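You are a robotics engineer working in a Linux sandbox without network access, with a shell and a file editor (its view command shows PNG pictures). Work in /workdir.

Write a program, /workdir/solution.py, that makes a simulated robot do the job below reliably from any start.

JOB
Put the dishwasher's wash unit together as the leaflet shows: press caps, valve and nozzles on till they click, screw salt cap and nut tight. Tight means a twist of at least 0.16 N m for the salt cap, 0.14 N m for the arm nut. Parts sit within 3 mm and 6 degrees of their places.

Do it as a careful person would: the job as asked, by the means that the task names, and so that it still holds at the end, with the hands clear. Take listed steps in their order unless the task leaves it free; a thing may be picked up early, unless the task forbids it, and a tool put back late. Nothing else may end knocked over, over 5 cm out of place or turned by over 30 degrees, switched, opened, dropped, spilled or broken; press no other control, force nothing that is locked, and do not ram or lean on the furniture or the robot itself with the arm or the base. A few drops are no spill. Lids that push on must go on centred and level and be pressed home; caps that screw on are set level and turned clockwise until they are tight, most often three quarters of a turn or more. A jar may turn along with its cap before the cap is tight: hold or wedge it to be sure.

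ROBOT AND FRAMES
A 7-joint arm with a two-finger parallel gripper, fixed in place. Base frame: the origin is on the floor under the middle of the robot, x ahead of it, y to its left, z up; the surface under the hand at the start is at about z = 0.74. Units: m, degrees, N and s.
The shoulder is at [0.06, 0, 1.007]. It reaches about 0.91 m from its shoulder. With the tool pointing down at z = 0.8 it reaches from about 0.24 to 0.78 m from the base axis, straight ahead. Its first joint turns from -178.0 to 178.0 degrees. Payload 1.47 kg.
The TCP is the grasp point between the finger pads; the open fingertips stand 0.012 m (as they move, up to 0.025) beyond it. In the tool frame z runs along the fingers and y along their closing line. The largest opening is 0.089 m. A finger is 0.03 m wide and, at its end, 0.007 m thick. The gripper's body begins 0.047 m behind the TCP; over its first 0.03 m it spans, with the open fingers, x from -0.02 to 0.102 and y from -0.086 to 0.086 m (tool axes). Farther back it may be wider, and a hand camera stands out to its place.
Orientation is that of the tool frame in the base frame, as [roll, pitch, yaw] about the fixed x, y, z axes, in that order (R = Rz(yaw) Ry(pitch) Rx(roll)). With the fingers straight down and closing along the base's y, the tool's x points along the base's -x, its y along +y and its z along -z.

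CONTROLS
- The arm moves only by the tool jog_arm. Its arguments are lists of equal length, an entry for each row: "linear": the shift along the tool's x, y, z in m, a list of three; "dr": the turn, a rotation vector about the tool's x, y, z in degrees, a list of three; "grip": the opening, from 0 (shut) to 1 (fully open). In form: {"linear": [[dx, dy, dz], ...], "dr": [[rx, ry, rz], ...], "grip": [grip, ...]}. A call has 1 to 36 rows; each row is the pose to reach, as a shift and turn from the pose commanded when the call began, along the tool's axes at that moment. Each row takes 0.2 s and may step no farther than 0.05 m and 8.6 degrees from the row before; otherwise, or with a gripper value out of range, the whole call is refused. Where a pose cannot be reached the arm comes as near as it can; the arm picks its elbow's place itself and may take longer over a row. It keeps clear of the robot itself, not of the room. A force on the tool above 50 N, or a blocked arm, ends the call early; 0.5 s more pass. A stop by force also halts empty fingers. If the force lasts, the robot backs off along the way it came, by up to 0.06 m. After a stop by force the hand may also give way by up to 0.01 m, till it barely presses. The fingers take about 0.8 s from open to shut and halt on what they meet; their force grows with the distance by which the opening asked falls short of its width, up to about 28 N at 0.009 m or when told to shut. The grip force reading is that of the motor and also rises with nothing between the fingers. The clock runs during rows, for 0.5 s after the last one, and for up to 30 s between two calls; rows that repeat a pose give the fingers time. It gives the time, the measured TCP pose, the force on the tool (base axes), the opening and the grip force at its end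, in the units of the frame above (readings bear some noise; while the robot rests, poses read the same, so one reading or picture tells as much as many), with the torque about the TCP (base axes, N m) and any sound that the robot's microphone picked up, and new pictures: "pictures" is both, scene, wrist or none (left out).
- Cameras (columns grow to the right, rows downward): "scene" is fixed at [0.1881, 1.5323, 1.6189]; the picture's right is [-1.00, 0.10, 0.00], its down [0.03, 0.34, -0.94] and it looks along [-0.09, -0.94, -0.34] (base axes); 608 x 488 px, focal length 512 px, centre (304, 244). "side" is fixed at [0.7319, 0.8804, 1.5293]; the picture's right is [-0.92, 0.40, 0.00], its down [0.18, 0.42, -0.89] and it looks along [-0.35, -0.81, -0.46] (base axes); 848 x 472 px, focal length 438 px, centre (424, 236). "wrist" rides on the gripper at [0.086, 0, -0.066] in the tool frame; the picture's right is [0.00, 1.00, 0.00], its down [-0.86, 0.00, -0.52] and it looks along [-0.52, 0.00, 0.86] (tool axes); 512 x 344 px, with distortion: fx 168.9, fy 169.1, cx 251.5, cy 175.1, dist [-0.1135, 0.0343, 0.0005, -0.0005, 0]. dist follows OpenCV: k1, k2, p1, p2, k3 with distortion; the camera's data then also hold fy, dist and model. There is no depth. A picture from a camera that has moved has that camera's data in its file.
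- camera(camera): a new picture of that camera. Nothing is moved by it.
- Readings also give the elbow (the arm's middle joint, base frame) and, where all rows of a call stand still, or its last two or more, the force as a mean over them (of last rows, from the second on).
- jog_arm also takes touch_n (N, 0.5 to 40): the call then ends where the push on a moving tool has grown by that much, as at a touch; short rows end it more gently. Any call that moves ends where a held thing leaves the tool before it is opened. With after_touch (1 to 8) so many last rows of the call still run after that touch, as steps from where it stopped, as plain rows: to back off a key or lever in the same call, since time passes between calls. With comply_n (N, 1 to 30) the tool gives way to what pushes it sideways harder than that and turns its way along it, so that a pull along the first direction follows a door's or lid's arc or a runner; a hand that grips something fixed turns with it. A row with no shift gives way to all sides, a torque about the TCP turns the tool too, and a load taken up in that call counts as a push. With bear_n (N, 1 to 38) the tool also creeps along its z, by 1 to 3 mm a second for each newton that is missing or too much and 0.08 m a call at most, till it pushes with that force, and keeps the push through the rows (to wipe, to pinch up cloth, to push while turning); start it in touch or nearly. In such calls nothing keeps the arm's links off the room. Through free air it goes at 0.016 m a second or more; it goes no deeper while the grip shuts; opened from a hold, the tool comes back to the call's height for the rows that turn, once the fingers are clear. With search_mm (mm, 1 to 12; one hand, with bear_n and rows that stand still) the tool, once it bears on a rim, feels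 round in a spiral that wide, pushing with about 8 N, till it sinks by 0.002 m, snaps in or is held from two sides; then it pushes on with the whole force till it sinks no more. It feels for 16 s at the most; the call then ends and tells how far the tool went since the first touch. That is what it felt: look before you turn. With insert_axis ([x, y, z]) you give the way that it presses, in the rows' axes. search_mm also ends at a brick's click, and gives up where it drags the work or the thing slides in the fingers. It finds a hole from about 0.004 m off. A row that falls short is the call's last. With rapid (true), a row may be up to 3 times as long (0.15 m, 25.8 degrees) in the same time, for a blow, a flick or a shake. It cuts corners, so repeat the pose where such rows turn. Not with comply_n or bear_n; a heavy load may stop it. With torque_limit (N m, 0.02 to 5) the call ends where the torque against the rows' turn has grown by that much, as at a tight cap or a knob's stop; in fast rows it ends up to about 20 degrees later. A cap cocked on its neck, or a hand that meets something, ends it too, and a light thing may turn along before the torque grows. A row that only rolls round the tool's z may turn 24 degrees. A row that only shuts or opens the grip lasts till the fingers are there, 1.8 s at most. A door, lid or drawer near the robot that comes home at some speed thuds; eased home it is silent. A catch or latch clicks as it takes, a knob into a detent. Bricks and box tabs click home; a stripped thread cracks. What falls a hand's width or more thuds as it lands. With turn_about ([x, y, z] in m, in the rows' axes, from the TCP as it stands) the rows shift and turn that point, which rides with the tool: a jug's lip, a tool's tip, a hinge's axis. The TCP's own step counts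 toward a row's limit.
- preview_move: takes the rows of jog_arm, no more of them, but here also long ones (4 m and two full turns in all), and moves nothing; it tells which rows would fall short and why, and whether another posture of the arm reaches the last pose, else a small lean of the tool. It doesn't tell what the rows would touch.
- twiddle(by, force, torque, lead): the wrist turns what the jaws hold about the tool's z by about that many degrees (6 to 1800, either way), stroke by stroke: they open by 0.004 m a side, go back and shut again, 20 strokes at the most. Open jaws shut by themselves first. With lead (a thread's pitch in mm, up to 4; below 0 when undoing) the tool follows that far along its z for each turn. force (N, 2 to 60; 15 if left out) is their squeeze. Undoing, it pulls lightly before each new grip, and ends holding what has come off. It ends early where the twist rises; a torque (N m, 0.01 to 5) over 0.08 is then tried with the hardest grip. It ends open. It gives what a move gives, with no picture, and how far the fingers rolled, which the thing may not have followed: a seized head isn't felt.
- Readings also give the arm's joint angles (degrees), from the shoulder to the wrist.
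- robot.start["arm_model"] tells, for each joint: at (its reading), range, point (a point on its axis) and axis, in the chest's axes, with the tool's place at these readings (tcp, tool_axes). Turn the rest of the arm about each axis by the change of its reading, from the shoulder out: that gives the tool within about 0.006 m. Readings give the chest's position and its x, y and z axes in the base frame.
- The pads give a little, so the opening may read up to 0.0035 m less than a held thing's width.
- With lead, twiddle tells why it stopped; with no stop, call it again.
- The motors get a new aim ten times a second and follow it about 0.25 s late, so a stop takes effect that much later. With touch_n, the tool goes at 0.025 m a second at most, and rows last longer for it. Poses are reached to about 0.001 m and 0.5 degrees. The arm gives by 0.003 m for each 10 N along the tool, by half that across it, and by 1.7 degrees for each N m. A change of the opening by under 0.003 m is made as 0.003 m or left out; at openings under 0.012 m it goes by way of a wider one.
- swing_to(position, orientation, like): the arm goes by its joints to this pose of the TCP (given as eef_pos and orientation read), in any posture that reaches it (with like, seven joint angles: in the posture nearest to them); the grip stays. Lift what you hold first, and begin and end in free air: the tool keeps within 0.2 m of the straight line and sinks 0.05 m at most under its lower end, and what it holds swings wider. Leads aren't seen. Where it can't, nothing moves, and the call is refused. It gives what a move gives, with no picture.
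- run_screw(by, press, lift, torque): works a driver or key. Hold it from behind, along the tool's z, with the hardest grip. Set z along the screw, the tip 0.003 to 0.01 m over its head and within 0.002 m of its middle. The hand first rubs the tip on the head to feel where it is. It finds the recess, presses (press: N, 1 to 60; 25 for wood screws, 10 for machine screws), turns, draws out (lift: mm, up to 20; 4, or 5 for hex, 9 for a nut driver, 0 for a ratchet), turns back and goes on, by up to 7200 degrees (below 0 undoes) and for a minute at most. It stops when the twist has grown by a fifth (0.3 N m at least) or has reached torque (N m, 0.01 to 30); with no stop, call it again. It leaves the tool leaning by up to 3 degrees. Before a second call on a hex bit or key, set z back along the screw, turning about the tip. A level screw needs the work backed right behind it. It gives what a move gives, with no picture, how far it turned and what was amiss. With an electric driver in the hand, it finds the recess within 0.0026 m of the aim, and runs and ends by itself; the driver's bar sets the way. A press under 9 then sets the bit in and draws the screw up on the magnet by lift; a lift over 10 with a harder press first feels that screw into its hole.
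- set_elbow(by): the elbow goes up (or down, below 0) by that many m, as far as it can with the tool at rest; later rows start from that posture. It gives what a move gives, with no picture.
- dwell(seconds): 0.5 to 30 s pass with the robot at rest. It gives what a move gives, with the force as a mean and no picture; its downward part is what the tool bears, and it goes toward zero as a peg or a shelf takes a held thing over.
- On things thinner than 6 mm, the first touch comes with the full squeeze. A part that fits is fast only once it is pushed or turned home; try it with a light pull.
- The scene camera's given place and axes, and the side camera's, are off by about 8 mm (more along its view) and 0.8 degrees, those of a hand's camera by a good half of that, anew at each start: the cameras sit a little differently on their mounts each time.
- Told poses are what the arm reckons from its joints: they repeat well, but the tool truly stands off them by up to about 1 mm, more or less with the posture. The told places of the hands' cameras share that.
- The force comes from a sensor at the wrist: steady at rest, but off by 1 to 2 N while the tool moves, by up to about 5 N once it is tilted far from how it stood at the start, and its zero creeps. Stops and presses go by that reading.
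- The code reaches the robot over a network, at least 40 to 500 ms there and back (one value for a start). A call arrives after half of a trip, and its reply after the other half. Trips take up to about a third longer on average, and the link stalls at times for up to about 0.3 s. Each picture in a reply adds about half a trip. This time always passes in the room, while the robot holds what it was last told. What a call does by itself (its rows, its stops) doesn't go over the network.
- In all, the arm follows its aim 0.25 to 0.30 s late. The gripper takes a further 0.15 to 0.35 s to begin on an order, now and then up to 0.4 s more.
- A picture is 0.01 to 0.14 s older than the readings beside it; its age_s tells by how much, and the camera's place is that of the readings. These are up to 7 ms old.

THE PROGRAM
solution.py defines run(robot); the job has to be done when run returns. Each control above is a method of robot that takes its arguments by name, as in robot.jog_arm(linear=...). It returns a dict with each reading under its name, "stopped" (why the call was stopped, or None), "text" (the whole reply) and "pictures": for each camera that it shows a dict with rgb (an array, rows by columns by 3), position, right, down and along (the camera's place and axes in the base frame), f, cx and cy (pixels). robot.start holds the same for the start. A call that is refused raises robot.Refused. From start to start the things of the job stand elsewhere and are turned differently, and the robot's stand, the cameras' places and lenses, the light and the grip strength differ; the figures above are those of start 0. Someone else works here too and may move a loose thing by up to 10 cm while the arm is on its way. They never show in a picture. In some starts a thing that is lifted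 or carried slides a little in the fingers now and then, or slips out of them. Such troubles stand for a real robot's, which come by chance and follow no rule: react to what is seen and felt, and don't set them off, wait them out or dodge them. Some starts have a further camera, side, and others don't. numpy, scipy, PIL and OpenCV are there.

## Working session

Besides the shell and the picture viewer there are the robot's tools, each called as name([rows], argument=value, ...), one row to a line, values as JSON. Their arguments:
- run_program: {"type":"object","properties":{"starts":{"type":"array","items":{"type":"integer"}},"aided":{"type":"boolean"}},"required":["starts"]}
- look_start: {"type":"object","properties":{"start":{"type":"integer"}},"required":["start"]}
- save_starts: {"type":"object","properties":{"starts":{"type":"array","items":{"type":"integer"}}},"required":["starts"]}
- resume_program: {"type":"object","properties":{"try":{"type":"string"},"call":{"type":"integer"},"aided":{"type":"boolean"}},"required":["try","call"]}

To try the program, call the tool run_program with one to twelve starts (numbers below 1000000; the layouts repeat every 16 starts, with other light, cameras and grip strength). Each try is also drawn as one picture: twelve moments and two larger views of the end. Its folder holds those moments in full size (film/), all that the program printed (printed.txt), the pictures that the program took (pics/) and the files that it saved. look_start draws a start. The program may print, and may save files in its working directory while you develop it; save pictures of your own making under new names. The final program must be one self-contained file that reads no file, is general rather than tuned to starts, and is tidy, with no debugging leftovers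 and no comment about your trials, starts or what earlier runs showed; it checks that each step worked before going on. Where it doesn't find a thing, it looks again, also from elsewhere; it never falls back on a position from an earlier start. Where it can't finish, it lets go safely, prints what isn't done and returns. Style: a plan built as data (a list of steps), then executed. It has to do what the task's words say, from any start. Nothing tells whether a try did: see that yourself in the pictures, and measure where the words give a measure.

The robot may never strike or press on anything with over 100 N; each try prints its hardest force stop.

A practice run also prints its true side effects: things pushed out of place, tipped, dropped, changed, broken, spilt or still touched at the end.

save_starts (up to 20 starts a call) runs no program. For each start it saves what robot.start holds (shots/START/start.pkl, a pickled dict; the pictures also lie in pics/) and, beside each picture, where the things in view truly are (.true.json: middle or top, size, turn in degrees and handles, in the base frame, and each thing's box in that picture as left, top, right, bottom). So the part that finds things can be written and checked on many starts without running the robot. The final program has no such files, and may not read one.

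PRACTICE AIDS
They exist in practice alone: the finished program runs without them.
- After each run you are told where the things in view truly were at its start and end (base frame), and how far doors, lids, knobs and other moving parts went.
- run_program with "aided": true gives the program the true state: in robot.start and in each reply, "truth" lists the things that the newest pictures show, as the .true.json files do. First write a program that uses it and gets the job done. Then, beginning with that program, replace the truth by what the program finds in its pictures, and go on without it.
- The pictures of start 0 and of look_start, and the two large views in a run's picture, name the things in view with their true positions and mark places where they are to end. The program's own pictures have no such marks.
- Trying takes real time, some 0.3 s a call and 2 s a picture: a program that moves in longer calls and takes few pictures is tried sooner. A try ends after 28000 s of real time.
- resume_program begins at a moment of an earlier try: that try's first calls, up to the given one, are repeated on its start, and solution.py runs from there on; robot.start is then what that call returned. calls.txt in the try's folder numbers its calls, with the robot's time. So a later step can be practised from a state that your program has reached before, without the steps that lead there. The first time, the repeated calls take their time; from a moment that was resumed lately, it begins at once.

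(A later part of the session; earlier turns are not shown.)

```bash
cd /workdir && cat src/70_fitting.py
```

```text
# --------------------------------------------------------------------------------------------------------- fitting

ATTEMPTS = 6
STIRS = ((0.8, 4), (1.4, 3.5), (0.7, 6), (2.0, 3.5), (2.6, 3.5), (0.7, 10))
PUSHES = (11, 17, 23, 29, 35, 41)


class Fitter(Handler):
    """Carries out the plan's steps: sets parts on their seats and makes them fast."""

    @property
    def height(self):
        """The height of the held part's foot over the deck, in mm."""
        return (self.load_pose.p[2] - TABLE_Z) / MM - DECK

    def seat_poses(self, part, step, grasp):
        """The part's poses on its seat over which the arm can also hover."""
        hover = (max(step.entry, step.over) + 13 - step.home) * MM * UP
        return [pose for pose in turns_of(part.kind, self.bench.seat(step))
                if within_reach((pose @ grasp.tool).moved(hover))]

    def seat_tilts(self, part, step):
        """The least tilts of the tool at which the part can be set on its seat."""
        room = self.bench.room(part)
        for index, tilt in enumerate(TILTS):
            if any(stance(room, self.seat_poses(part, step, grasp), grasp)
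                   for _, grasp in grasps_of(part.kind, tilt, part.kind.hold)):
                return TILTS[index:index + 1 + (index > 0)]
        raise Trouble(f"the seat of the {part.name} cannot be reached")

    def choose(self, step):
        """Of the loose parts that suit the step: one that is on its seat already, or else the one with most room."""
        bench = self.bench

        def worth(part):
            if not part.body:
                return -1
            on_seat = apart(part.top, bench.seat(step).p) < 0.005
            return part.body.gap_to(bench.room(part).points) + on_seat - 0.5 * part.toppled

        return max((part for part in bench.loose() if part.name == step.part), key=worth)

    def fetch(self, part, step):
        """Takes hold of the part in a grasp that suits its seat; tells whether it is caught on that seat already."""
        for _ in range(7):
            if not self.pick(part, self.bench.seat(step), self.seat_tilts(part, step), part.kind.hold):
                self.make_room(part)
            elif self.grasp.purpose != "carry":
                self.put_down()
            elif apart(part.top, self.bench.seat(step).p) > 0.005:
                return False
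            elif self.draw_clear():
                self.put_down()
            else:
                return True
        raise Trouble(f"the {part.name} cannot be taken")

    def hover(self, step):
        """Holds the part over its seat and looks at both; returns the seat as it shows, turned as suits the hand."""
        bench, part = self.bench, self.held
        for _ in range(3):
            place = bench.seat(step).p
            inward = wrap(heading(bench.base.pose.p - place) - azimuth(place))
            liked = 150 if step.pitch else inward if step.on else 0
            seat = stance(bench.room(part), self.seat_poses(part, step, self.grasp), self.grasp, liked)
            if not seat:
                raise Trouble(f"there is no room to fit the {part.name}")
            self.carry_over(seat, (max(step.entry, step.over) + 12 - step.home) * MM)
            if not self.track_base(self.watch_load()):
                raise Trouble("the base is not where it was")
            seen = bench.seat(step)
            if apart(seen.p, seat.p) < 0.005:
                return standing(seen.p, seat.yaw + wrap(seen.yaw - seat.yaw, 180) * bool(part.kind.shape.period))
        raise Trouble(f"the seat of the {part.name} does not stay in its place")

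    def set_on(self, step):
        """Fetches the step's part and brings it to rest on its seat, still held; returns it."""
        part = self.in_work = self.choose(step)
        caught = self.fetch(part, step)
        if step.rest < step.entry:
            self.work_in(step, self.load_pose if caught else self.descend(step, self.hover(step)))
        elif not caught:
            self.plug_in(step)
        return part

    def descend(self, step, seat):
        """Lines the part up over its guide, coming from the side both times to even out the joints' play; lowers it."""
        above = self.tool_for(Pose(over_deck(seat.p, step.entry + 2.5), seat.R))
        centred = Pose(at_height(above.p, self.arm.aim.p[2]), above.R)
        rows = [above.moved(0.0015 * level(azimuth(above.p) + 90))] * 2 + [above] * 2
        self.arm.move([centred] + line(centred, rows[0]) + rows[1:3])
        log('   over', (self.load_pose.p - seat.p)[:2] * 1e3, round(self.height, 1))  #dev
        self.lower(step, rows)
        log('   down', (self.load_pose.p - seat.p)[:2] * 1e3, round(self.height, 1), 'F', self.arm.force)  #dev
        return seat

    def lower(self, step, rows):
        """After these rows, lowers the part till it meets something: slowly at its entry and at its rest."""
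        rows = list(rows)
        for height, stride in ((step.entry - 2.5, 0.0008), (step.rest + 3, 0.0045), (step.rest - 9, 0.0012)):
            drop = (rows[-1] @ self.load.pose).p[2] - over_deck(rows[-1].p, height)[2]
            rows += line(rows[-1], rows[-1].moved(-drop * UP), stride) if drop > 0 else []
        if not self.arm.follow(rows, touch_n=3):
            raise Trouble(f"the {self.held.name} met no seat")

    def work_in(self, step, seat):
        """Where the part catches on its way to its rest, stirs it under a light push till it goes on."""
        lowest, stirs = step.entry, list(STIRS)
        if self.height > step.rest + 1.2:
            self.watch_load()
        while self.height > step.rest + 1.2:
            if self.height < lowest - 0.7:
                seat, lowest, stirs = Pose(self.load_pose.p, seat.R), self.height, list(STIRS)
            if not stirs:
                raise Trouble(f"the {step.part} does not go onto its seat")
            before = self.height
            self.stir(seat, *stirs.pop(0))
            log('   stirred', len(STIRS) - len(stirs), (self.load_pose.p - self.bench.seat(step).p)[:2] * 1e3, round(self.height, 1), 'F', self.arm.force)  #dev
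            if step.rest + 1.2 < self.height < before - 0.7:
                self.arm.bear(1)
                self.lower(step, [self.arm.aim])
                log('   lowered', (self.load_pose.p - self.bench.seat(step).p)[:2] * 1e3, round(self.height, 1), 'F', self.arm.force)  #dev

    def stir(self, seat, radius, push):
        """Bears on the part and moves it round the seat's middle by this radius (mm), twisting it to and fro."""
        arm, room, hand = self.arm, self.bench.room(self.held), hand_shape(self.grasp.width)
        middle = at_height(seat.p, self.load_pose.p[2])
        tool = self.tool_for(Pose(middle, seat.R))
        clear = all(within_reach(pose) and room.clearance(pose, hand) > 0.001
                    for pose in (tool.turned(UP, twist, middle) for twist in (-10, 10)))
        twist = 10 if clear and not self.load.shape.period else 1.2
        rows = [tool.turned(UP, twist * np.sin(k * np.pi / 4), middle)
                .moved(push * give(middle) + radius * MM * min(1, k / 4, (20 - k) / 3) * level(30 * k))
                for k in range(21)]
        arm.follow(line(arm.aim, rows[0], 0.002) + rows[:1])
        arm.follow(rows[1:], touch_n=6)

    def plug_in(self, step):
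        """Brings the part into the mouth of its push fit and pushes it in as far as the fingers' hold allows.

        The spray arm rocks and spins at the lightest touch. So a nozzle comes down beside its spigot's middle,
        bears on the spigot till the arm is steady, and only then slides along the arm into line."""
        arm, bench = self.arm, self.bench
        for _ in range(3):
            seat = self.hover(step)
            outward = level(heading(seat.p - bench.base.pose.p)) * bool(step.on)
            self.descend(step, seat.moved(0.004 * outward))
            arm.bear(4)
            self.note(step, 'loaded')  #dev
            for _ in range(3):
                aside = (self.load_pose.p - seat.p) @ outward
                if aside > 0.0011:
                    goal = arm.aim.moved(-(aside + 0.0003) * outward)
                    arm.follow(line(arm.aim, goal, 0.0007) + [goal])
                    self.note(step, 'slid')  #dev
            arm.bear(4)
            if self.track_base(self.picture()) and apart(self.load_pose.p, bench.seat(step).p) < 0.003:
                if self.push_in(step):
                    return
            self.note(step, 'missed')  #dev
            self.draw_clear()
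        raise Trouble(f"the {step.part} does not go onto its seat")

    def push_in(self, step):
        """Pushes on the held part by degrees; tells whether it has sunk into its fit by more than the seat yields."""
        arm, clicks, height, force = self.arm, self.arm.clicks, self.height, self.arm.force[2]
        yielding = 0.03 + 0.15 * (step.at[0] / 109) ** 2 * bool(step.on)
        self.note(step, 'begin')  #dev
        for _ in range(8):
            arm.bear(arm.force[2] + (8 if arm.force[2] < 6 else 5))
            sunk = height - self.height - yielding * (arm.force[2] - force)
            self.note(step, f'push({sunk:.1f})')  #dev
            if arm.clicks > clicks or sunk > 4.2:
                return True
            if arm.force[2] > 24 or arm.force[2] > 9 and sunk < 0.55:
                break
        return sunk > 2

    def leave(self, part, step):
        """Records the part as fitted, takes the hand away and looks at the result."""
        part.put(self.bench.seat(step))
        part.step = step
        self.rise()
        self.check(part)

    def lay(self, step):
        part = self.set_on(step)
        self.let_go()
        self.leave(part, step)

    def press(self, step):
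        clicks = self.arm.clicks
        part = self.set_on(step)
        self.let_go()
        if self.arm.clicks == clicks:
            self.press_home(part, step)
        self.leave(part, step)

    def press_home(self, part, step):
        """Presses on the part's top with the shut fingers, harder and harder, till it clicks."""
        arm, clicks, axes = self.arm, self.arm.clicks, self.arm.aim.R
        tips = Pose(0.013 * axes[:, 0] * (axes[2, 0] > 0.03) - fingertip(0) * axes[:, 2] + part.kind.top * MM * UP, axes)
        clear = (step.rest - step.home + 6) * MM * UP
        arm.move(line(arm.aim, tips.moved(over_deck(part.top, step.home) + clear)))
        picture = self.picture()
        if not self.track_base(picture):
            raise Trouble("the base is not where it was")
        seat = self.bench.seat(step)
        entered = Body(part.kind.shape, seat.moved(0.7 * (step.rest - step.home) * MM * UP))
        log('   entered', round(locate(entered, picture, (), rise=0.002)[1], 2))  #dev
        if locate(entered, picture, (), rise=0.002)[1] < 0.58:
            part.strike()
            raise Trouble(f"the {part.name} has come off its seat")
        on_top = tips.moved(seat.p)
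        log('   press aim', (on_top.p + clear - arm.aim.p) * 1e3)  #dev
        arm.set_opening(0)
        arm.move(line(arm.aim, on_top.moved(clear)))
        if not arm.touch(on_top.moved(-0.008 * UP), 0.0015):
            raise Trouble(f"the {part.name} is not on its seat")
        log('   top met', (arm.pose.p - on_top.p) * 1e3)  #dev
        at_home = arm.pose.p[2] < on_top.p[2] + 0.0007
        for push in PUSHES:
            if arm.clicks == clicks:
                arm.bear(push)
                log('   press', push, 'F', arm.force, 'at', (arm.pose.p - on_top.p) * 1e3)  #dev
        arm.bear(0)
        if arm.clicks == clicks and not at_home:
            raise Trouble(f"the {part.name} does not click home")

    def screw(self, step):
        part = self.set_on(step)
        needed = 360 * (step.rest - step.home) / step.pitch
        if not self.wind(step, needed + 720 - part.turned):
            raise Trouble(f"the {part.name} does not take its thread")
        if part.turned < needed / 2:
            self.wind(step, -part.turned - 60)
            raise Trouble(f"the {part.name} is cocked on its thread")
        self.tighten(step)
        self.let_go()
        self.leave(part, step)

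    def sweep(self, start, axis, stride, most):
        """Rows that turn the hand about the upright axis, clockwise by the stride each, as far as there is room."""
        room, hand, rows = self.bench.room(self.held), hand_shape(self.grasp.width + PLAY), []
        while len(rows) < min(35, most / abs(stride)):
            pose = start.turned(UP, -stride * (len(rows) + 1), axis)
            if not within_reach(pose) or wrist_turn(pose) * np.sign(stride) < -140 or room.clearance(pose, hand) < 0.002:
                break
            rows.append(pose)
        return rows

    def regrip(self, axis, stride, most):
        """Opens the fingers, turns the hand about the held part's axis, and shuts them again."""
        arm = self.arm
        free = self.tool_for(standing(axis, self.load_pose.yaw))
        arm.follow([free])
        arm.set_opening(self.grasp.width + PLAY)
        arm.move([free] + self.sweep(free, axis, stride, most))
        arm.set_opening(0)
        if not self.holds():
            raise Trouble(f"the {self.held.name} has left its seat")

    def wind(self, step, degrees):
        """Turns the held part clockwise along its thread, stroke by stroke; tells whether a rising twist ended it."""
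        arm, part, stride = self.arm, self.held, 8 * np.sign(degrees)
        axis, goal, lead = self.load_pose.p, part.turned + degrees, -step.pitch * MM / 360 * UP
        for _ in range(40):
            began = self.tool_for(standing(axis, self.load_pose.yaw))
            rows = [pose.moved(2 * give(axis) + lead * stride * (k + 1))
                    for k, pose in enumerate(self.sweep(began, axis, stride, abs(goal - part.turned)))]
            stop = rows and arm.follow(rows, torque_limit=0.1 if degrees > 0 else 0.5)
            turned = wrap(facing_of(began) - facing_of(arm.pose) - 20 * stride) + 20 * stride
            part.turned += turned
            axis = axis + lead * turned + 0.00012 * arm.force * (1, 1, 0)
            log('   stroke', len(rows), round(part.turned), 'F', arm.force, 'T', round(arm.twist, 3), 'axis', (axis - self.bench.seat(step).p) * 1e3, 'h', round(self.height, 1))  #dev
            if stop and degrees > 0 and max(self.nudge(axis) for _ in range(2)) > 0.1:
                return True
            if (goal - part.turned) * np.sign(degrees) < 8:
                break
            self.regrip(axis, -stride, abs(goal - part.turned) + 8)
        return False

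    def nudge(self, axis):
        """Turns the held part on by a little; returns the twist that this takes."""
        self.arm.follow([self.arm.aim.turned(UP, -degrees, axis) for degrees in (1.2, 2.4, 2.4)])
        log('   nudge', 'F', self.arm.force, 'T', round(self.arm.twist, 3), round(facing_of(self.arm.pose), 1))  #dev
        return self.arm.twist

    def tighten(self, step):
        """Turns on till the twist, measured against that of the open hand, is safely over the step's torque."""
        arm, axis = self.arm, self.load_pose.p
        for _ in range(4):
            for _ in range(10):
                if arm.twist < step.torque + 0.07:
                    self.nudge(axis)
            loaded = arm.twist
            self.unload()
            arm.set_opening(self.grasp.width + PLAY)
            log('   tight', round(loaded - arm.twist, 3))  #dev
            if loaded - arm.twist > step.torque + 0.04:
                return
            self.regrip(axis, -8, 32)
        raise Trouble(f"the {step.part} does not get tight")

    def align(self, step):
        """Turns the spray arm, which spins freely, till it lies along the base."""
        arm, bench, part = self.arm, self.bench, self.bench.part(step.part)
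        for _ in range(4):
            hub = part.body.pose.p
            facing = azimuth(hub) + wrap(part.body.pose.yaw + 90 - azimuth(hub), 180)
            if not self.track_base(self.view_from(over_deck(hub, 190), facing=facing)):
                raise Trouble("the base is not where it was")
            askew = wrap(part.body.pose.yaw - bench.base.pose.yaw, 180)
            if abs(askew) < 0.8:
                return
            holds = [part.body.pose @ Pose(np.array([x, 0, 5]) * MM - fingertip(0.026) * axes[:, 2], axes)
                     for x in (-93, 93, -61, 61) for axes in (tool_axes(0), tool_axes(180))]
            options = [(abs(wrist_turn(tool)) / 150 - apart(tool.p, hub) / 0.03, tool) for tool in holds
                       if all(within_reach(pose.moved(0.045 * UP)) for pose in (tool, tool.turned(UP, -askew, hub)))]
            room = Room([bench.base, *filter(None, [bench.leaflet])])
            tool = best_of(options, lambda tool: min(room.clearance(tool.turned(UP, -k * askew, hub), hand_shape(0.044))
                                                     for k in (0, 0.5, 1)))
            if not tool:
                raise Trouble("the spray arm cannot be reached")
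            arm.move(self.way_to(tool.moved(0.045 * UP), opening=0.044), 0.044)
            if arm.touch(tool, 0.004, force=4):
                raise Trouble("the fingers met something beside the spray arm")
            arm.set_opening(0)
            arm.follow([tool.turned(UP, -k * askew, hub) for k in np.linspace(0, 1, int(abs(askew) / 2) + 3)], touch_n=8)
            arm.set_opening(0.044)
            self.rise()
            part.put(standing(hub, part.body.pose.yaw - askew))
        raise Trouble("the spray arm does not stay along the base")

    def inspect(self, step):
        """Looks the finished unit over, and fits anew what has left its place."""
        bench, pictures = self.bench, self.look_over_base()
        for part in bench.fitted():
            blockers, own_step = bench.bodies(part), part.step
            if max(in_view(part.body, picture, blockers) for picture in pictures) > 0.6:
                score = judge(part.body, pictures, IN_PLACE, blockers)[1]
                log('   inspect', part.name, round(score, 2))  #dev
                if score < STILL_THERE:
                    try:
                        self.check(part)
                    except Trouble:
                        self.perform(own_step)
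        self.arm.retreat()

    def perform(self, step):
        """Carries the step out; after a mishap, frees the hand, looks anew and tries again."""
        for attempt in range(ATTEMPTS):
            try:
                if attempt:
                    self.recover(step)
                elif self.arm.contorted:
                    self.arm.retreat()
                return getattr(self, step.action)(step)
            except Trouble as trouble:
                log('   TROUBLE', trouble)  #dev
                mishap = trouble
        raise mishap

    def recover(self, step):
        """Frees the hand and looks at the unit and for the part in work, which may have dropped onto its seat."""
        bench, part = self.bench, self.in_work
        self.free_hand()
        if step.action == "survey":
            return
        self.arm.retreat()
        pictures = self.look_over_base()
        if part and not part.body and part.name == step.part:
            resting = Body(part.kind.shape, bench.seat(step).moved((step.rest - step.home) * MM * UP))
            score = judge(resting, pictures, IN_PLACE, bench.bodies())[1]
            log('   on seat', round(score, 2))  #dev
            if score > FOUND:
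                return part.put(resting.pose)
        if part and part.last_seen is not None:
            self.look_again(part.last_seen)


def run(robot):
    fitter = Fitter(robot)
    for index, step in enumerate(PLAN):
        log('=====', step, step.at)  #dev
        try:
            fitter.perform(step)
        except Trouble as trouble:
            log('   GIVEN UP')  #dev
            if step.part not in ('', 'feed tower', 'bearing ring', 'spray arm', 'arm nut'): fitter.free_hand(); continue  #dev
            print(f"Stopped: {trouble}. Not done: {'; '.join(map(str, PLAN[index:]))}.")
            try:
                fitter.free_hand()
                fitter.arm.retreat()
            except Trouble as trouble:
                print(f"The hand could not be taken clear: {trouble}.")
            return
    print("The wash unit is put together.")
```

```bash
cd /workdir && cat src/00_head.py src/10_shapes.py
```

```text
"""Puts the dishwasher's wash unit together as its leaflet shows.

All things are found in the hand camera's pictures by fitting their known outlines. The camera's mount is
calibrated on the unit's base first. Then PLAN is worked through: each part is looked at, taken, checked in the
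fingers, set on its seat by feel, pressed or screwed home, and checked in its place.

Lengths are metres and angles degrees, except in the tables of shapes and seats, which are in millimetres.
"""
import copy
import re
from dataclasses import dataclass, field, replace
from functools import cached_property

import cv2
import numpy as np
from scipy import ndimage
from scipy.optimize import linear_sum_assignment
from scipy.spatial.transform import Rotation

MM = 0.001
UP = np.array([0.0, 0.0, 1.0])
TABLE_Z = 0.74
SHOULDER = np.array([0.06, 0.0, 1.007])
CAMERA = np.array([0.086, 0.0, -0.066])
FULL_OPENING = 0.0888


# ---------------------------------------------------------------------------------------------------- geometry

def unit(v):
    return v / (np.linalg.norm(v, axis=-1, keepdims=True) + 1e-12)


def turn(axis, degrees):
    return Rotation.from_rotvec(np.asarray(axis, float) * degrees, degrees=True).as_matrix()


def wrap(degrees, period=360.0):
    return (degrees + period / 2) % period - period / 2


def heading(v):
    return np.degrees(np.arctan2(v[1], v[0]))


def level(degrees):
    """The level unit vector with this heading."""
    return turn(UP, degrees)[:, 0]


def azimuth(point):
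    return heading(point - SHOULDER)


def at_height(point, z):
    return np.array([point[0], point[1], z])


def apart(a, b):
    """The level distance of two points."""
    return float(np.hypot(a[0] - b[0], a[1] - b[1]))


@dataclass(frozen=True, eq=False)
class Pose:
    p: np.ndarray
    R: np.ndarray = field(default_factory=lambda: np.eye(3))

    def __call__(self, points):
        return np.asarray(points) @ self.R.T + self.p

    def __matmul__(self, other):
        return Pose(self(other.p), self.R @ other.R)

    def local(self, points):
        return (np.asarray(points) - self.p) @ self.R

    def inverse(self):
        return Pose(-self.p @ self.R, self.R.T)

    def moved(self, shift):
        return Pose(self.p + shift, self.R)

    def nudged(self, twist):
        """Shifted by twist[:3] and turned about its own origin by twist[3:] (radians), in the outer frame."""
        return Pose(self.p + twist[:3], Rotation.from_rotvec(twist[3:]).as_matrix() @ self.R)

    def turned(self, axis, degrees, about):
        R = turn(axis, degrees)
        return Pose(about + R @ (self.p - about), R @ self.R)

    @property
    def yaw(self):
        return heading(self.R[:, 0])

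    @property
    def lean(self):
        """The angle between its z axis and the vertical."""
        return float(np.degrees(np.arccos(np.clip(self.R[2, 2], -1, 1))))


def standing(point, yaw=0.0):
    return Pose(np.asarray(point, float), turn(UP, yaw))


def on_its_side(pose):
    return 45 < pose.lean < 135


def fingertip(opening):
    """How far the fingertips stand beyond the TCP; the fingers swing on links."""
    return np.sqrt(0.0547 ** 2 - (0.035 - (FULL_OPENING - opening) / 2) ** 2) - 0.030


# ------------------------------------------------------------------------------------------------------ shapes

def circle(r, z, x=0, y=0, outside=0):
    """An edge on an upward face; outside is +1 where it is brighter outside, -1 where darker, 0 where unknown."""
    a = np.linspace(0, 2 * np.pi, int(np.clip(2.5 * r, 16, 48)), endpoint=False)
    points = np.c_[x + r * np.cos(a), y + r * np.sin(a), z + 0 * a]
    return points * MM, np.c_[np.sin(a), -np.cos(a), 0 * a], np.full(len(a), outside)


def polygon(corners, z, outside=0, spacing=5, trim=2):
    """Straight edges on an upward face, the corners given clockwise."""
    points, tangents = [], []
    for a, b in zip(corners, corners[1:] + corners[:1]):
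        a, b = np.array([*a, z], float), np.array([*b, z], float)
        length = np.linalg.norm(b - a)
        along = np.linspace(trim, length - trim, max(2, int(length / spacing)))
        points.append(a + along[:, None] * unit(b - a))
        tangents.append(np.tile(unit(b - a), (len(along), 1)))
    points = np.vstack(points)
    return points * MM, np.vstack(tangents), np.full(len(points), outside)


def rectangle(length, width, z, x=0, y=0, **style):
    a, b = length / 2, width / 2
    return polygon([(x - a, y + b), (x + a, y + b), (x + a, y - b), (x - a, y - b)], z, **style)


def drum(r, z0, z1, x=0, y=0):
    return np.array([r, z0, z1, x, y]) * MM


def block(length, width, z0, z1, x=0, y=0):
    """A box as its middle and its half sizes."""
    return np.array([[x, y, (z0 + z1) / 2], [length / 2, width / 2, (z1 - z0) / 2]]) * MM


@dataclass(frozen=True, eq=False)
class Shape:
    """A thing in its own frame, z up from its foot.

    Drums and blocks are its solids. The edges on its upward faces, the rims and sides of the outlined drums and
    the sides of the rods show in pictures, from close by the details too, and from below the underside's edges; so
    does its colour, at the points of face but not at those of ground."""
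    drums: tuple = ()
    blocks: tuple = ()
    edges: tuple = ()
    details: tuple = ()
    underside: tuple = ()
    outlined: tuple = ()
    rods: tuple = ()
    colour: str = "grey"
    face: np.ndarray = None
    ground: np.ndarray = None
    period: float = 0

    def outline(self, eye):
        """The points, tangents and brightness signs of the edges that show from the eye."""
        edges = self.edges + (self.details if np.linalg.norm(eye) < 0.18 else ())
        found = [[column[eye[2] > edge[0][:, 2]] for column in edge] for edge in edges]
        found += [(points, -tangents, signs) for points, tangents, signs in self.underside if eye[2] < 0]
        for r, z0, z1, x, y in self.outlined:
            for z, outward in ((z1, 1), (z0, -1)):
                points, tangents, signs = circle(r / MM, z / MM, x / MM, y / MM)
                in_front = ((eye - points) * (points - [x, y, z])).sum(1) > 0
                shown = in_front | (outward * (eye[2] - z) > 0)
                found.append((points[shown], tangents[shown], signs[shown]))
        for r, z0, z1, x, y in self.outlined + self.rods:
            distance = apart(eye, (x, y))
            if distance > 1.5 * r:
                heights = np.linspace(z0, z1, int((z1 - z0) / 0.003) + 2)[1:-1, None]
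                for side in (1, -1):
                    rim = r * level(heading(eye - [x, y, 0]) + side * np.degrees(np.arccos(r / distance)))
                    found.append((rim + [x, y, 0] + heights * UP, np.tile(UP, (len(heights), 1)),
                                  np.zeros(len(heights))))
        return [np.concatenate(column) for column in zip(*found)]

    def hides(self, eye, points, margin):
        """Which points lie behind its solids, these grown by the margin, as seen from the eye."""
        rays = points - eye + 1e-9
        spans = []
        for r, z0, z1, x, y in self.drums:
            a, b = (rays[:, :2] ** 2).sum(1), rays[:, :2] @ (eye[:2] - [x, y])
            square = b * b - a * (apart(eye, (x, y)) ** 2 - (r + margin) ** 2)
            root = np.sqrt(np.maximum(square, 0))
            ends = (np.array([[z0 - margin], [z1 + margin]]) - eye[2]) / rays[:, 2]
            spans.append((np.maximum((-b - root) / a, ends.min(0)), np.minimum((-b + root) / a, ends.max(0))))
        for middle, half in self.blocks:
            ends = (np.array([middle - half - margin, middle + half + margin])[:, None] - eye) / rays
            spans.append((ends.min(0).max(1), ends.max(0).min(1)))
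        hidden = np.zeros(len(points), bool)
        for enter, leave in spans:
            hidden |= (enter < leave) & (enter < 1) & (leave > 0)
        return hidden

    def distance(self, points):
        """How far the points are from its solids; below 0 inside."""
        nearest = np.full(points.shape[:-1], np.inf)
        outside = [np.stack([np.hypot(points[..., 0] - x, points[..., 1] - y) - r,
                             abs(points[..., 2] - (z0 + z1) / 2) - (z1 - z0) / 2], -1)
                   for r, z0, z1, x, y in self.drums]
        outside += [abs(points - middle) - half for middle, half in self.blocks]
        for d in outside:
            nearest = np.minimum(nearest, np.linalg.norm(np.maximum(d, 0), axis=-1) + np.minimum(d.max(-1), 0))
        return nearest

    @cached_property
    def skin(self):
        """Points spread over the tops and sides of its solids."""
        points = []
        for r, z0, z1, x, y in self.drums:
            points += [circle(k * r / MM, z / MM, x / MM, y / MM)[0][::int(1 / k)]
                       for z in np.linspace(z0, z1, int((z1 - z0) / 0.01) + 2) for k in (1, 0.4)]
        for middle, half in self.blocks:
            spacing = 0.006 if np.median(half) < 0.1 else 0.012
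            axes = [np.linspace(-h, h, int(2 * h / spacing) + 2) for h in half]
            grid = np.stack(np.meshgrid(*axes), -1).reshape(-1, 3)
            points.append(middle + grid[(abs(grid[:, :2]) == half[:2]).any(1) | (grid[:, 2] == half[2])])
        return np.vstack(points)


def round_shape(colour, r, height, hole=0, bore=0, chamfer=0, under=(), rings=()):
    """A drum with a hole or spot in its top and a bore in its foot, perhaps chamfered, perhaps on a wider one."""
    walls = (drum(r, under[0][2] / MM if under else 0, height - chamfer), *under)
    crown = (drum(r - chamfer, height - chamfer, height),) if chamfer else ()
    mouth = (circle(hole, height, outside=1),) if hole else ()
    edges = rings + (mouth if hole > 2 else ())
    details = (mouth if hole <= 2 else ()) + ((circle(r - chamfer, height),) if chamfer else ())
    face = np.vstack([circle(hole + k * (r - hole), height)[0] for k in (0.3, 0.5, 0.7)])
    return Shape(drums=crown + walls, outlined=walls, edges=edges, details=details,
                 underside=(circle(bore, 0, outside=1),) if bore else (), colour=colour, face=face,
                 ground=circle(walls[-1][0] / MM + 5, 0)[0])


def patch(xs, ys, z):
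    return np.array([(x, y, z) for x in xs for y in ys]) * MM


DECK, BASE_SIZE = 40, (280, 190)
DRAIN, SOCKET, FLOAT_POST, SALT_NECK = (-94, 52), (-32, 60), (30, 60), (96, 52)
FILTER_WELL, RECESS, SPINDLE = (-88, -50), (72, -52), (0, 0)
WELLS = ((DRAIN, 20.5, 23.5, 10.2), (SOCKET, 8.3, 11.5, 8.1), (SALT_NECK, 16.9, 20.5, 13.2),
         (FILTER_WELL, 27.3, 30.5, 12.2))
SPIGOTS = (-109, -77, -45, 45, 77, 109)

BASE = Shape(
    blocks=(block(*BASE_SIZE, 0, DECK), block(16, 20, 12, 28, -94, 105), block(16, 20, 12, 28, 94, 105)),
    drums=(drum(5, DECK, DECK + 80), drum(4, DECK, DECK + 34, *FLOAT_POST), drum(3, DECK, DECK + 19, *DRAIN),
           *(drum(outer, DECK, DECK + rim, *at) for at, _, outer, rim in WELLS)),
    edges=(*(circle(inner, DECK + rim, *at, outside=1) for at, inner, _, rim in WELLS),
           rectangle(88, 36, DECK + 0.2, *RECESS, outside=1),
           rectangle(266.5, 176.5, DECK + 0.4, outside=-1, trim=10)),
    rods=(drum(5, DECK + 10, DECK + 58),),
    face=patch(range(-120, 130, 10), (-12, 12, 22), DECK), period=360)
LEAFLET = Shape(blocks=(block(420, 297, -3, 0, 0, 148.5),), edges=(rectangle(420, 297, 0, 0, 148.5, spacing=10),),
                colour="paper", face=patch(range(-200, 210, 10), (4, 8), 0), period=360)
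TRAY_FLOOR, TRAY_SIZE = 4, (308, 248)
TRAY = Shape(blocks=(*(block(308, 5, 0, 12, 0, y) for y in (-121.5, 121.5)),
                     *(block(5, 248, 0, 12, x, 0) for x in (-151.5, 151.5))),
             edges=(rectangle(308, 248, 12, spacing=8, trim=12),),
             colour="teal", face=patch(range(-140, 141, 20), (-110, -100, 100, 110), 12), period=180)
SIEVE = Shape(blocks=(block(100, 48, 0, 3), block(30, 11, 3, 22)), edges=(rectangle(100, 48, 3, spacing=3),),
              colour="mesh", face=patch((-42, -36, -30, -24, 24, 30, 36, 42), range(-16, 17, 4), 3),
              ground=rectangle(112, 60, 0)[0], period=180)
SPRAY_ARM = Shape(
    blocks=(block(240, 22, 0, 14), block(140, 28, 0, 14)),
    drums=(drum(18, 0, 14), *(drum(4, 14, 22, x) for x in SPIGOTS)),
    edges=(circle(5.4, 14, outside=1), *(circle(3.8, 22, x, outside=-1) for x in SPIGOTS),
           polygon([(-120, 10.5), (0, 15.5), (120, 10.5), (120, -10.5), (0, -15.5), (-120, -10.5)], 14, trim=6)),
    rods=tuple(drum(4, 14, 22, x) for x in SPIGOTS),
    face=patch((-95, -90, -63, -58, -30, -20, 20, 30, 58, 63, 90, 95), (-6, 0, 6), 14),
    ground=rectangle(252, 48, 0, spacing=10)[0], period=180)


@dataclass(frozen=True, eq=False)
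class Kind:
    """A kind of part: its shape, its top, how far below the top the fingers reach, and its width across y and x."""
    shape: Shape
    top: float
    hold: float
    widths: tuple

    @property
    def radius(self):
        return max(wall[0] for wall in self.shape.outlined)

    @cached_property
    def rests(self):
        """How it may rest on a floor, as (shape, pose): upright, and if it is round on its side and on its head."""
        upright = (self.shape, Pose(np.zeros(3)))
        if self.shape.period:
            return [upright]
        r, height = self.radius, self.top * MM
        wall = self.shape.outlined[-1]
        core = np.vstack([circle(0.45 * r / MM, k * wall[2] / MM)[0][::2] for k in (0.25, 0.5, 0.75)])
        around = rectangle(self.top + 16, 2 * r / MM + 12, 0)[0]
        side = Pose(np.array([-height / 2, 0, r]), turn([0, 1, 0], 90))
        head = Pose(height * UP, turn([0, 1, 0], 180))
        return [upright, (replace(self.shape, outlined=self.shape.drums, face=core, ground=side.local(around)), side),
                (replace(self.shape, face=self.shape.face * (1, 1, 0), ground=self.shape.ground + height * UP), head)]


KINDS = {
    "salt strainer": Kind(round_shape("green", 16, 26, rings=(circle(13.3, 26, outside=1),)), 26, 10, (32,)),
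    "float": Kind(round_shape("white", 13, 20, hole=4.1, bore=4.1), 20, 15, (26,)),
    "drain rotor": Kind(round_shape("yellow", 7, 25, hole=2.9, under=(drum(18, 0, 2),)), 25, 11, (14,)),
    "salt cap": Kind(round_shape("black", 26, 31, bore=21, chamfer=1.9), 31, 13, (51,)),
    "float cap": Kind(round_shape("green", 8, 15, bore=4.2, chamfer=1.9), 15, 11, (16,)),
    "drain cover": Kind(round_shape("white", 28, 30.5, bore=24), 31, 20, (56,)),
    "fine filter": Kind(round_shape("grey", 26.6, 32, hole=23.2), 32, 16, (53,)),
    "check valve": Kind(round_shape("red", 8, 26, hole=3.3, chamfer=1.9), 26, 14, (16,)),
    "sump sieve": Kind(SIEVE, 22, 15, (11, 30)),
    "coarse filter": Kind(round_shape("blue", 7, 46, under=(drum(22.3, 0, 30),), rings=(circle(19.6, 30, outside=1),)),
                          46, 12, (14,)),
    "feed tower": Kind(round_shape("black", 15, 42, hole=5.9, bore=5.9), 42, 16, (30,)),
    "bearing ring": Kind(round_shape("red", 13, 10, hole=5.9, bore=5.9), 10, 8, (26,)),
    "spray arm": Kind(SPRAY_ARM, 14, 11, (36,)),
    "arm nut": Kind(round_shape("grey", 14, 18, bore=5.2, chamfer=1.9), 18, 13, (28,)),
    "blue nozzle": Kind(round_shape("blue", 8, 18, hole=1.4, bore=4.2, chamfer=1.9), 18, 13, (16,)),
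    "orange nozzle": Kind(round_shape("orange", 8, 18, hole=1.4, bore=4.2, chamfer=1.9), 18, 13, (16,)),
}


# -------------------------------------------------------------------------------------------------------- the plan

@dataclass(frozen=True, eq=False)
class Step:
    """What is done, with which part, and the part's place on the base or on the part named by on.

    The heights are those of its foot over the deck: it passes over what it is to cover, meets its guide at entry,
    comes to rest there under a light push, and ends at home. A screw has a pitch and is tight at the torque."""
    action: str
    part: str = ""
    at: tuple = None
    on: str = ""
    over: float = 0
    entry: float = 0
    rest: float = 0
    home: float = 0
    pitch: float = 0
    torque: float = 0

    def __str__(self):
        return f"{self.action} the {self.part or 'wash unit'}"


PLAN = [
    Step("survey"),
    Step("lay", "salt strainer", SALT_NECK, entry=13.2),
    Step("lay", "float", FLOAT_POST, entry=33.7),
    Step("lay", "drain rotor", DRAIN, entry=19),
    Step("screw", "salt cap", SALT_NECK, over=26, entry=14, rest=6.9, home=1, pitch=4, torque=0.16),
    Step("press", "float cap", FLOAT_POST, entry=33.7, rest=27.2, home=25.9),
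    Step("press", "drain cover", DRAIN, over=25, entry=11, rest=1.3),
    Step("lay", "fine filter", FILTER_WELL, entry=12.2),
    Step("press", "check valve", SOCKET, entry=8.4, rest=8.4),
    Step("lay", "sump sieve", RECESS, entry=5.2),
    Step("lay", "coarse filter", FILTER_WELL, entry=32, rest=2.6, home=2.6),
    Step("lay", "feed tower", SPINDLE, entry=80),
    Step("lay", "bearing ring", SPINDLE, entry=80, rest=42, home=42),
    Step("lay", "spray arm", SPINDLE, entry=80, rest=52, home=52),
    Step("screw", "arm nut", SPINDLE, entry=80, rest=76.5, home=69.1, pitch=1.25, torque=0.14),
    *(Step("press", f"{colour} nozzle", (side * x, 0), on="spray arm", entry=74.2, rest=74.2, home=66)
      for colour, x in (("blue", 45), ("blue", 77), ("orange", 109)) for side in (-1, 1)),
    Step("align", "spray arm"),
    Step("inspect"),
]
```

```bash
cd /workdir && cat src/30_arm.py src/40_bench.py
```

```text
# ------------------------------------------------------------------------------------------------------- the arm

class Trouble(Exception):
    """A step did not go as it should; it may be tried again."""


class Hopeless(Trouble):
    """A step cannot be done without force."""


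def tool_axes(facing, tilt=0.0):
    """The fingers point down and lean by the tilt toward the camera's side, which has the heading facing."""
    return turn(UP, facing) @ np.diag([1.0, -1.0, -1.0]) @ turn([0, 1, 0], tilt)


def facing_of(pose):
    return heading(pose.R[:, 1]) + 90


def wrist_turn(pose):
    return wrap(facing_of(pose) - azimuth(pose.p))


def overreach(pose):
    """How much too far the wrist joint would be from the shoulder."""
    axis = pose.R[:, 2]
    wrist = pose.p - 0.247 * axis - SHOULDER
    along = wrist @ axis
    return np.hypot(along, np.linalg.norm(wrist - along * axis) - 0.076) - 0.640


def within_reach(pose):
    return overreach(pose) <= 0 and apart(pose.p, SHOULDER) > 0.22 and abs(wrist_turn(pose)) <= 152


def drawn_in(pose):
    """The pose, moved toward the robot as far as the arm's reach demands."""
    for _ in range(8):
        pose = pose.moved(-max(overreach(pose), 0) * level(azimuth(pose.p)))
    return pose


def give(point):
    """How far the aim has to lead the tool for each newton of downward push; the arm yields upward and outward."""
    return -(0.00028 + 0.0014 * apart(point, SHOULDER) ** 2) * UP - 0.00024 * level(azimuth(point))


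def arc(start, goal):
    """Poses on a way round the robot that never takes the wrist through its end stop."""
    def numbers(pose):
        lean = Rotation.from_matrix(tool_axes(facing_of(pose)).T @ pose.R).as_rotvec()
        return np.array([wrap(azimuth(pose.p) - azimuth(start.p)), apart(pose.p, SHOULDER), pose.p[2],
                         wrist_turn(pose), *lean])

    first, last = numbers(start), numbers(goal)
    swing, _, _, roll, *lean = last - first
    spin = np.hypot(swing + roll, np.degrees(np.linalg.norm(lean)))
    count = int(max(np.linalg.norm(goal.p - start.p) / 0.038, spin / 8.2, abs(roll) / 10)) + 1
    poses = []
    for swing, radius, z, roll, *lean in np.linspace(first, last, count + 1)[1:]:
        bearing = azimuth(start.p) + swing
        poses.append(Pose(at_height(SHOULDER + radius * level(bearing), z),
                          tool_axes(bearing + roll) @ Rotation.from_rotvec(lean).as_matrix()))
    return poses


def twist_between(a, b):
    """The shift (m) and the turn (degrees) from pose a to pose b, in a's axes."""
    return a.local(b.p), Rotation.from_matrix(a.R.T @ b.R).as_rotvec(degrees=True)


def steps_between(a, b, stride, spin_stride):
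    shift, spin = twist_between(a, b)
    return int(np.ceil(max(np.linalg.norm(shift) / stride, np.linalg.norm(spin) / spin_stride, 1e-6)))


def line(start, goal, stride=0.02, spin_stride=8.0):
    """Poses on the straight way from start to goal."""
    shift, spin = twist_between(start, goal)
    count = steps_between(start, goal, stride, spin_stride)
    return [start @ Pose(k * shift, turn(spin, k)) for k in np.arange(1, count + 1) / count]


def upward(pose, height, stride=0.015):
    """Poses on the way straight up, as far as the arm's reach allows."""
    return [drawn_in(pose) for pose in line(pose, pose.moved(height * UP), stride)]


def hand_shape(*openings):
    """The fingers at these openings, their links, the gripper's body with its camera, and the wrist; tool frame."""
    fingers = []
    for opening in set(openings):
        tip, inner = fingertip(opening) / MM, opening / 2 / MM
        fingers += [block(width, thickness, z0, z1, 0, side * (inner + thickness / 2)) for side in (1, -1)
                    for width, thickness, z0, z1 in ((30, 8, tip - 16, tip), (30, 14, tip - 36, tip - 16),
                                                     (42, 34, -47, tip - 36))]
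    return Shape(blocks=(*fingers, block(126, 176, -77, -45, 41), block(160, 180, -130, -77, 38),
                         block(90, 90, -205, -130), block(140, 140, -330, -205)))


class Arm:
    """The robot's controls in terms of poses in the base frame."""

    def __init__(self, robot):
        self.robot = robot
        self.reply = robot.start
        self.grip = 1.0
        self.clicks = 0
        self.aim = self.pose
        self.settle()

    @property
    def pose(self):
        return tool_pose(self.reply)

    @property
    def opening(self):
        return self.reply["grip_width"]

    @property
    def force(self):
        return np.array(self.reply.get("mean force", self.reply["wrist_force"])) - self.unloaded[0]

    @property
    def twist(self):
        """The torque that resists a clockwise turn."""
        return self.reply["wrist_torque"][2] - self.unloaded[1]

    @property
    def contorted(self):
        """Whether the elbow has wandered far to one side."""
        return abs(self.reply["joint angles"][2]) > 70

    def settle(self):
        """At rest in free air: brings the aim to the measured pose, but for the joints' play, and zeroes the loads."""
        shift, spin = twist_between(self.pose, self.aim)
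        self.aim = self.pose @ Pose(np.clip(0.4 * shift, -0.0003, 0.0003), turn(np.clip(0.4 * spin, -0.1, 0.1), 1))
        self.unloaded = (np.array(self.reply.get("mean force", self.reply["wrist_force"]), float),
                         self.reply["wrist_torque"][2])

    def order(self, control, **arguments):
        try:
            self.reply = control(**arguments)
        except self.robot.Refused as refusal:
            raise Trouble(f"the robot refused a move ({refusal})")
        self.clicks += bool(re.search(r"heard:.*(snap|click)", self.reply["text"]))

    def follow(self, poses, opening=None, **options):
        """Goes through the poses, a row each; returns why it was stopped, or None."""
        if opening is not None:
            self.grip = float(np.clip(opening / FULL_OPENING, 0, 1))
        poses = [pose for a, b in zip([self.aim, *poses], poses) for pose in line(a, b, 0.048, 8.5)]
        for first in range(0, len(poses), 36):
            rows = poses[first:first + 36]
            shifts, spins = zip(*(twist_between(self.aim, pose) for pose in rows))
            self.order(self.robot.jog_arm, linear=np.array(shifts).tolist(), dr=np.array(spins).tolist(),
                       grip=[self.grip] * len(rows), **options)
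            stop = self.reply["stopped"]
            self.aim = self.aim_after(stop, [self.aim, *rows]) if stop else rows[-1]
            if stop and "left the tool" in stop:
                raise Trouble("the part slipped out of the fingers")
            if stop:
                return stop

    def aim_after(self, stop, rows):
        """A touch leaves the commanded pose on the line of its row; other stops leave it at the measured pose."""
        row = re.search(r"row (\d+).*on the row's line", stop)
        if not row:
            return self.pose
        a, b = rows[int(row[1]) - 1], rows[int(row[1])]
        way = unit(b.p - a.p)
        return Pose(a.p + way * ((self.pose.p - a.p) @ way), self.pose.R)

    def move(self, poses, opening=None, exact=True):
        """Goes through the poses in free air and comes to rest."""
        stop = self.follow(poses + poses[-1:], opening)
        shift, spin = twist_between(self.aim, self.pose)
        self.settle()
        if stop or exact and (np.linalg.norm(shift) > 0.007 or np.linalg.norm(spin) > 2.5):
            raise Trouble(f"the arm did not get there ({stop or 'it fell short'})")

    def touch(self, goal, stride, force=3):
        """Goes straight toward the goal; tells whether something was met on the way."""
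        return bool(self.follow(line(self.aim, goal, stride), touch_n=force))

    def bear(self, push):
        """Bears down with about this force, and eases what pushes sideways."""
        goal = self.aim.moved((push - self.force[2]) * give(self.aim.p) + 0.00015 * self.force * (1, 1, 0))
        return self.follow(line(self.aim, goal, 0.002) + [goal] * 2)

    def set_opening(self, opening):
        self.follow([self.aim], opening)

    def retreat(self):
        """Rises high over the table and swings to the plain posture: elbow up, wrist in the middle of its range."""
        self.follow(upward(self.aim, 1.12 - self.aim.p[2], 0.035))
        bearing = float(np.clip(azimuth(self.pose.p), -150, 150))
        position = at_height(SHOULDER + 0.4 * level(bearing), 1.12)
        orientation = Rotation.from_matrix(tool_axes(bearing)).as_euler("xyz", degrees=True)
        self.order(self.robot.swing_to, position=position.tolist(), orientation=orientation.tolist(),
                   like=[bearing, 0, 0, 100, 0, 80, 0])
        self.aim = self.pose
        self.settle()

    def shoot(self):
        """The latest readings with a new picture of the hand camera."""
        return {**self.reply, "pictures": self.robot.camera(camera="wrist")["pictures"]}


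# ------------------------------------------------------------------------------------------- what is on the table

@dataclass(eq=False)
class Part:
    """A part: its body, or where it was last while it is missing; the step that fitted it; how far it is screwed on;
    and whether it has been lost since it was last known which of its ends is which."""
    name: str
    body: Body = None
    last_seen: np.ndarray = None
    step: Step = None
    turned: float = 0
    doubtful: bool = False

    @property
    def kind(self):
        return KINDS[self.name]

    @property
    def middle(self):
        return self.body.pose(self.kind.top / 2 * MM * UP)

    @property
    def top(self):
        return self.middle + (self.kind.radius if on_its_side(self.body.pose) else self.kind.top / 2 * MM) * UP

    @property
    def toppled(self):
        return self.body.pose.lean > 45

    def body_at(self, pose):
        return Body(self.kind.rests[min(round(pose.lean / 90), len(self.kind.rests) - 1)][0], pose)

    def put(self, pose):
        self.body, self.last_seen = self.body_at(pose), pose.p

    def strike(self):
        self.body, self.step, self.doubtful = None, None, True


@dataclass(frozen=True, eq=False)
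class Grasp:
    """The tool's pose in the part's frame, the width between the fingers, and whether it is for tipping the part."""
    tool: Pose
    width: float
    tipping: bool = False


def grasp_of(kind, side, tilt, shift, hold):
    """A grasp with the camera to this side of the part; the fingers' middle misses the part's axis by the shift."""
    width = kind.widths[side % 180 // 90] * MM
    axes = tool_axes(side, tilt)
    tips = level(side) * shift + UP * (kind.top - hold + 15 * np.sin(np.radians(tilt))) * MM
    return Grasp(Pose(tips - fingertip(width) * axes[:, 2], axes), width)


def over_deck(point, height):
    """The point at this height (mm) over the deck."""
    return at_height(point, TABLE_Z + (DECK + height) * MM)


class Bench:
    """The things on the table as far as they are known, and the room that they leave for the hand."""

    def __init__(self):
        self.base = self.leaflet = None
        self.trays = []
        self.parts = [Part(step.part) for step in PLAN if step.at]

    def part(self, name):
        return next(part for part in self.parts if part.name == name)

    def fitted(self):
        return [part for part in self.parts if part.step]

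    def loose(self):
        return [part for part in self.parts if not part.step]

    def fixtures(self):
        return [body for body in (self.base, self.leaflet, *self.trays) if body] + [part.body for part in self.fitted()]

    def bodies(self, without=None):
        bodies = self.fixtures() + [part.body for part in self.loose() if part.body]
        return [body for body in bodies if not without or body is not without.body]

    def on_base(self, point):
        return (abs(self.base.pose.local(point)[:2]) < np.array(BASE_SIZE) * MM / 2).all()

    def floor_at(self, point):
        on_tray = any((abs(tray.pose.local(point)[:2]) / MM < np.array(TRAY_SIZE) / 2 + 4).all() for tray in self.trays)
        return TABLE_Z + (DECK if self.on_base(point) else on_tray * TRAY_FLOOR) * MM

    def move_base(self, pose):
        """Records the base's new pose; the parts on it go along."""
        pose = standing(at_height(pose.p, TABLE_Z), pose.yaw)
        for part in self.parts:
            if part.body and self.on_base(part.body.pose.p):
                part.put(pose @ self.base.pose.inverse() @ part.body.pose)
        self.base.pose = pose

    def seat(self, step):
        """The pose in which the step's part is to end."""
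        frame = self.part(step.on).body.pose if step.on else self.base.pose
        return standing(over_deck(frame(np.array([*step.at, 0]) * MM), step.home), frame.yaw)

    def astride_rim(self, part):
        """Whether the part stands across a tray's rim."""
        beyond = [(abs(tray.pose.local(part.middle)[:2]) - np.array(TRAY_SIZE) * MM / 2).max() for tray in self.trays]
        return not part.toppled and min(abs(distance + 0.0015) for distance in beyond) < 0.007

    def tray_spots(self):
        """Points on the trays' floors that are well within reach."""
        spots = [at_height(tray.pose(np.array([x, y, 0]) * MM), TABLE_Z + TRAY_FLOOR * MM)
                 for tray in self.trays for x in range(-120, 121, 20) for y in range(-90, 91, 20)]
        return [spot for spot in spots if 0.36 < apart(spot, SHOULDER) < 0.68]

    def free_spot(self, part):
        """A pose on a tray, near the part, where there is room all round it."""
        others = self.room(part).points
        rest = part.kind.rests[on_its_side(part.body.pose)][1]
        options = [(10 * apart(spot, part.middle), standing(spot, part.body.pose.yaw) @ rest)
                   for spot in self.tray_spots()]
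        spot = best_of(options, lambda spot: Body(part.kind.shape, spot).gap_to(others), enough=0.025, least=0.008)
        if spot is None:
            raise Trouble("there is no free spot on the trays")
        return spot

    def room(self, without=None):
        return Room(self.bodies(without))


class Room:
    """Tells how far the hand stays from some bodies."""

    def __init__(self, bodies):
        self.points = np.vstack([np.zeros((0, 3))] + [body.skin for body in bodies])

    def clearance(self, tool, hand, load=None):
        """The gap that the hand leaves at this pose; the load is a body in the tool's frame."""
        offsets = self.points - tool.p
        aside = np.linalg.norm(offsets[:, :2] + 0.15 * tool.R[:2, 2], axis=1)
        near = (offsets[:, 2] > -0.09) & (aside < 0.2 + np.maximum(offsets[:, 2], 0))
        local = offsets[near] @ tool.R
        gap = hand.distance(local).min(initial=0.05)
        return min(gap, load.gap_to(local)) if load else gap

    def shaft(self, tool, hand, rise):
        """The gap that the hand leaves on its way straight down to this pose."""
        return min(self.clearance(tool.moved(k * rise * UP), hand) for k in (0, 0.3, 0.6, 1))

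    def route(self, start, goal, hand, load=None):
        """Rows from start to goal: up, round the robot as low as is safe, and down."""
        wanted = min(0.015, self.clearance(start, hand, load), self.clearance(goal, hand, load)) - 0.001
        lowest = max(start.p[2], goal.p[2], 0.86 if apart(start.p, goal.p) > 0.12 else 0)
        best = (-np.inf, None)
        for inward in (0, 0.06, 0.12):
            for height in lowest + np.array([0, 0.02, 0.04, 0.07, 0.11]):
                corners = [drawn_in(Pose(at_height(pose.p, height), pose.R)).moved(-inward * level(azimuth(pose.p)))
                           for pose in (start, goal)]
                rows = [pose for a, b in zip([start, *corners], [*corners, goal])
                        for pose in arc(a, b)]
                rows = [drawn_in(pose) for pose in rows[:-1]] + [goal]
                gap = min(self.clearance(pose, hand, load) for pose in rows)
                if gap >= wanted:
                    return rows
                best = max(best, (gap, rows), key=lambda entry: entry[0])
        if best[0] < min(wanted, 0.002):
            raise Trouble("there is no free way for the hand")
        return best[1]


def best_of(options, gap_of, enough=0.005, least=0.0008):
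    """Of (cost, option) pairs, the option that best weighs its cost (mm) against its gap; None if none has room."""
    best, best_worth = None, -np.inf
    for cost, option in sorted(options, key=lambda entry: entry[0]):
        if enough / MM - cost <= best_worth:
            break
        gap = gap_of(option)
        if gap >= least and min(gap, enough) / MM - cost > best_worth:
            best, best_worth = option, min(gap, enough) / MM - cost
    return best
```

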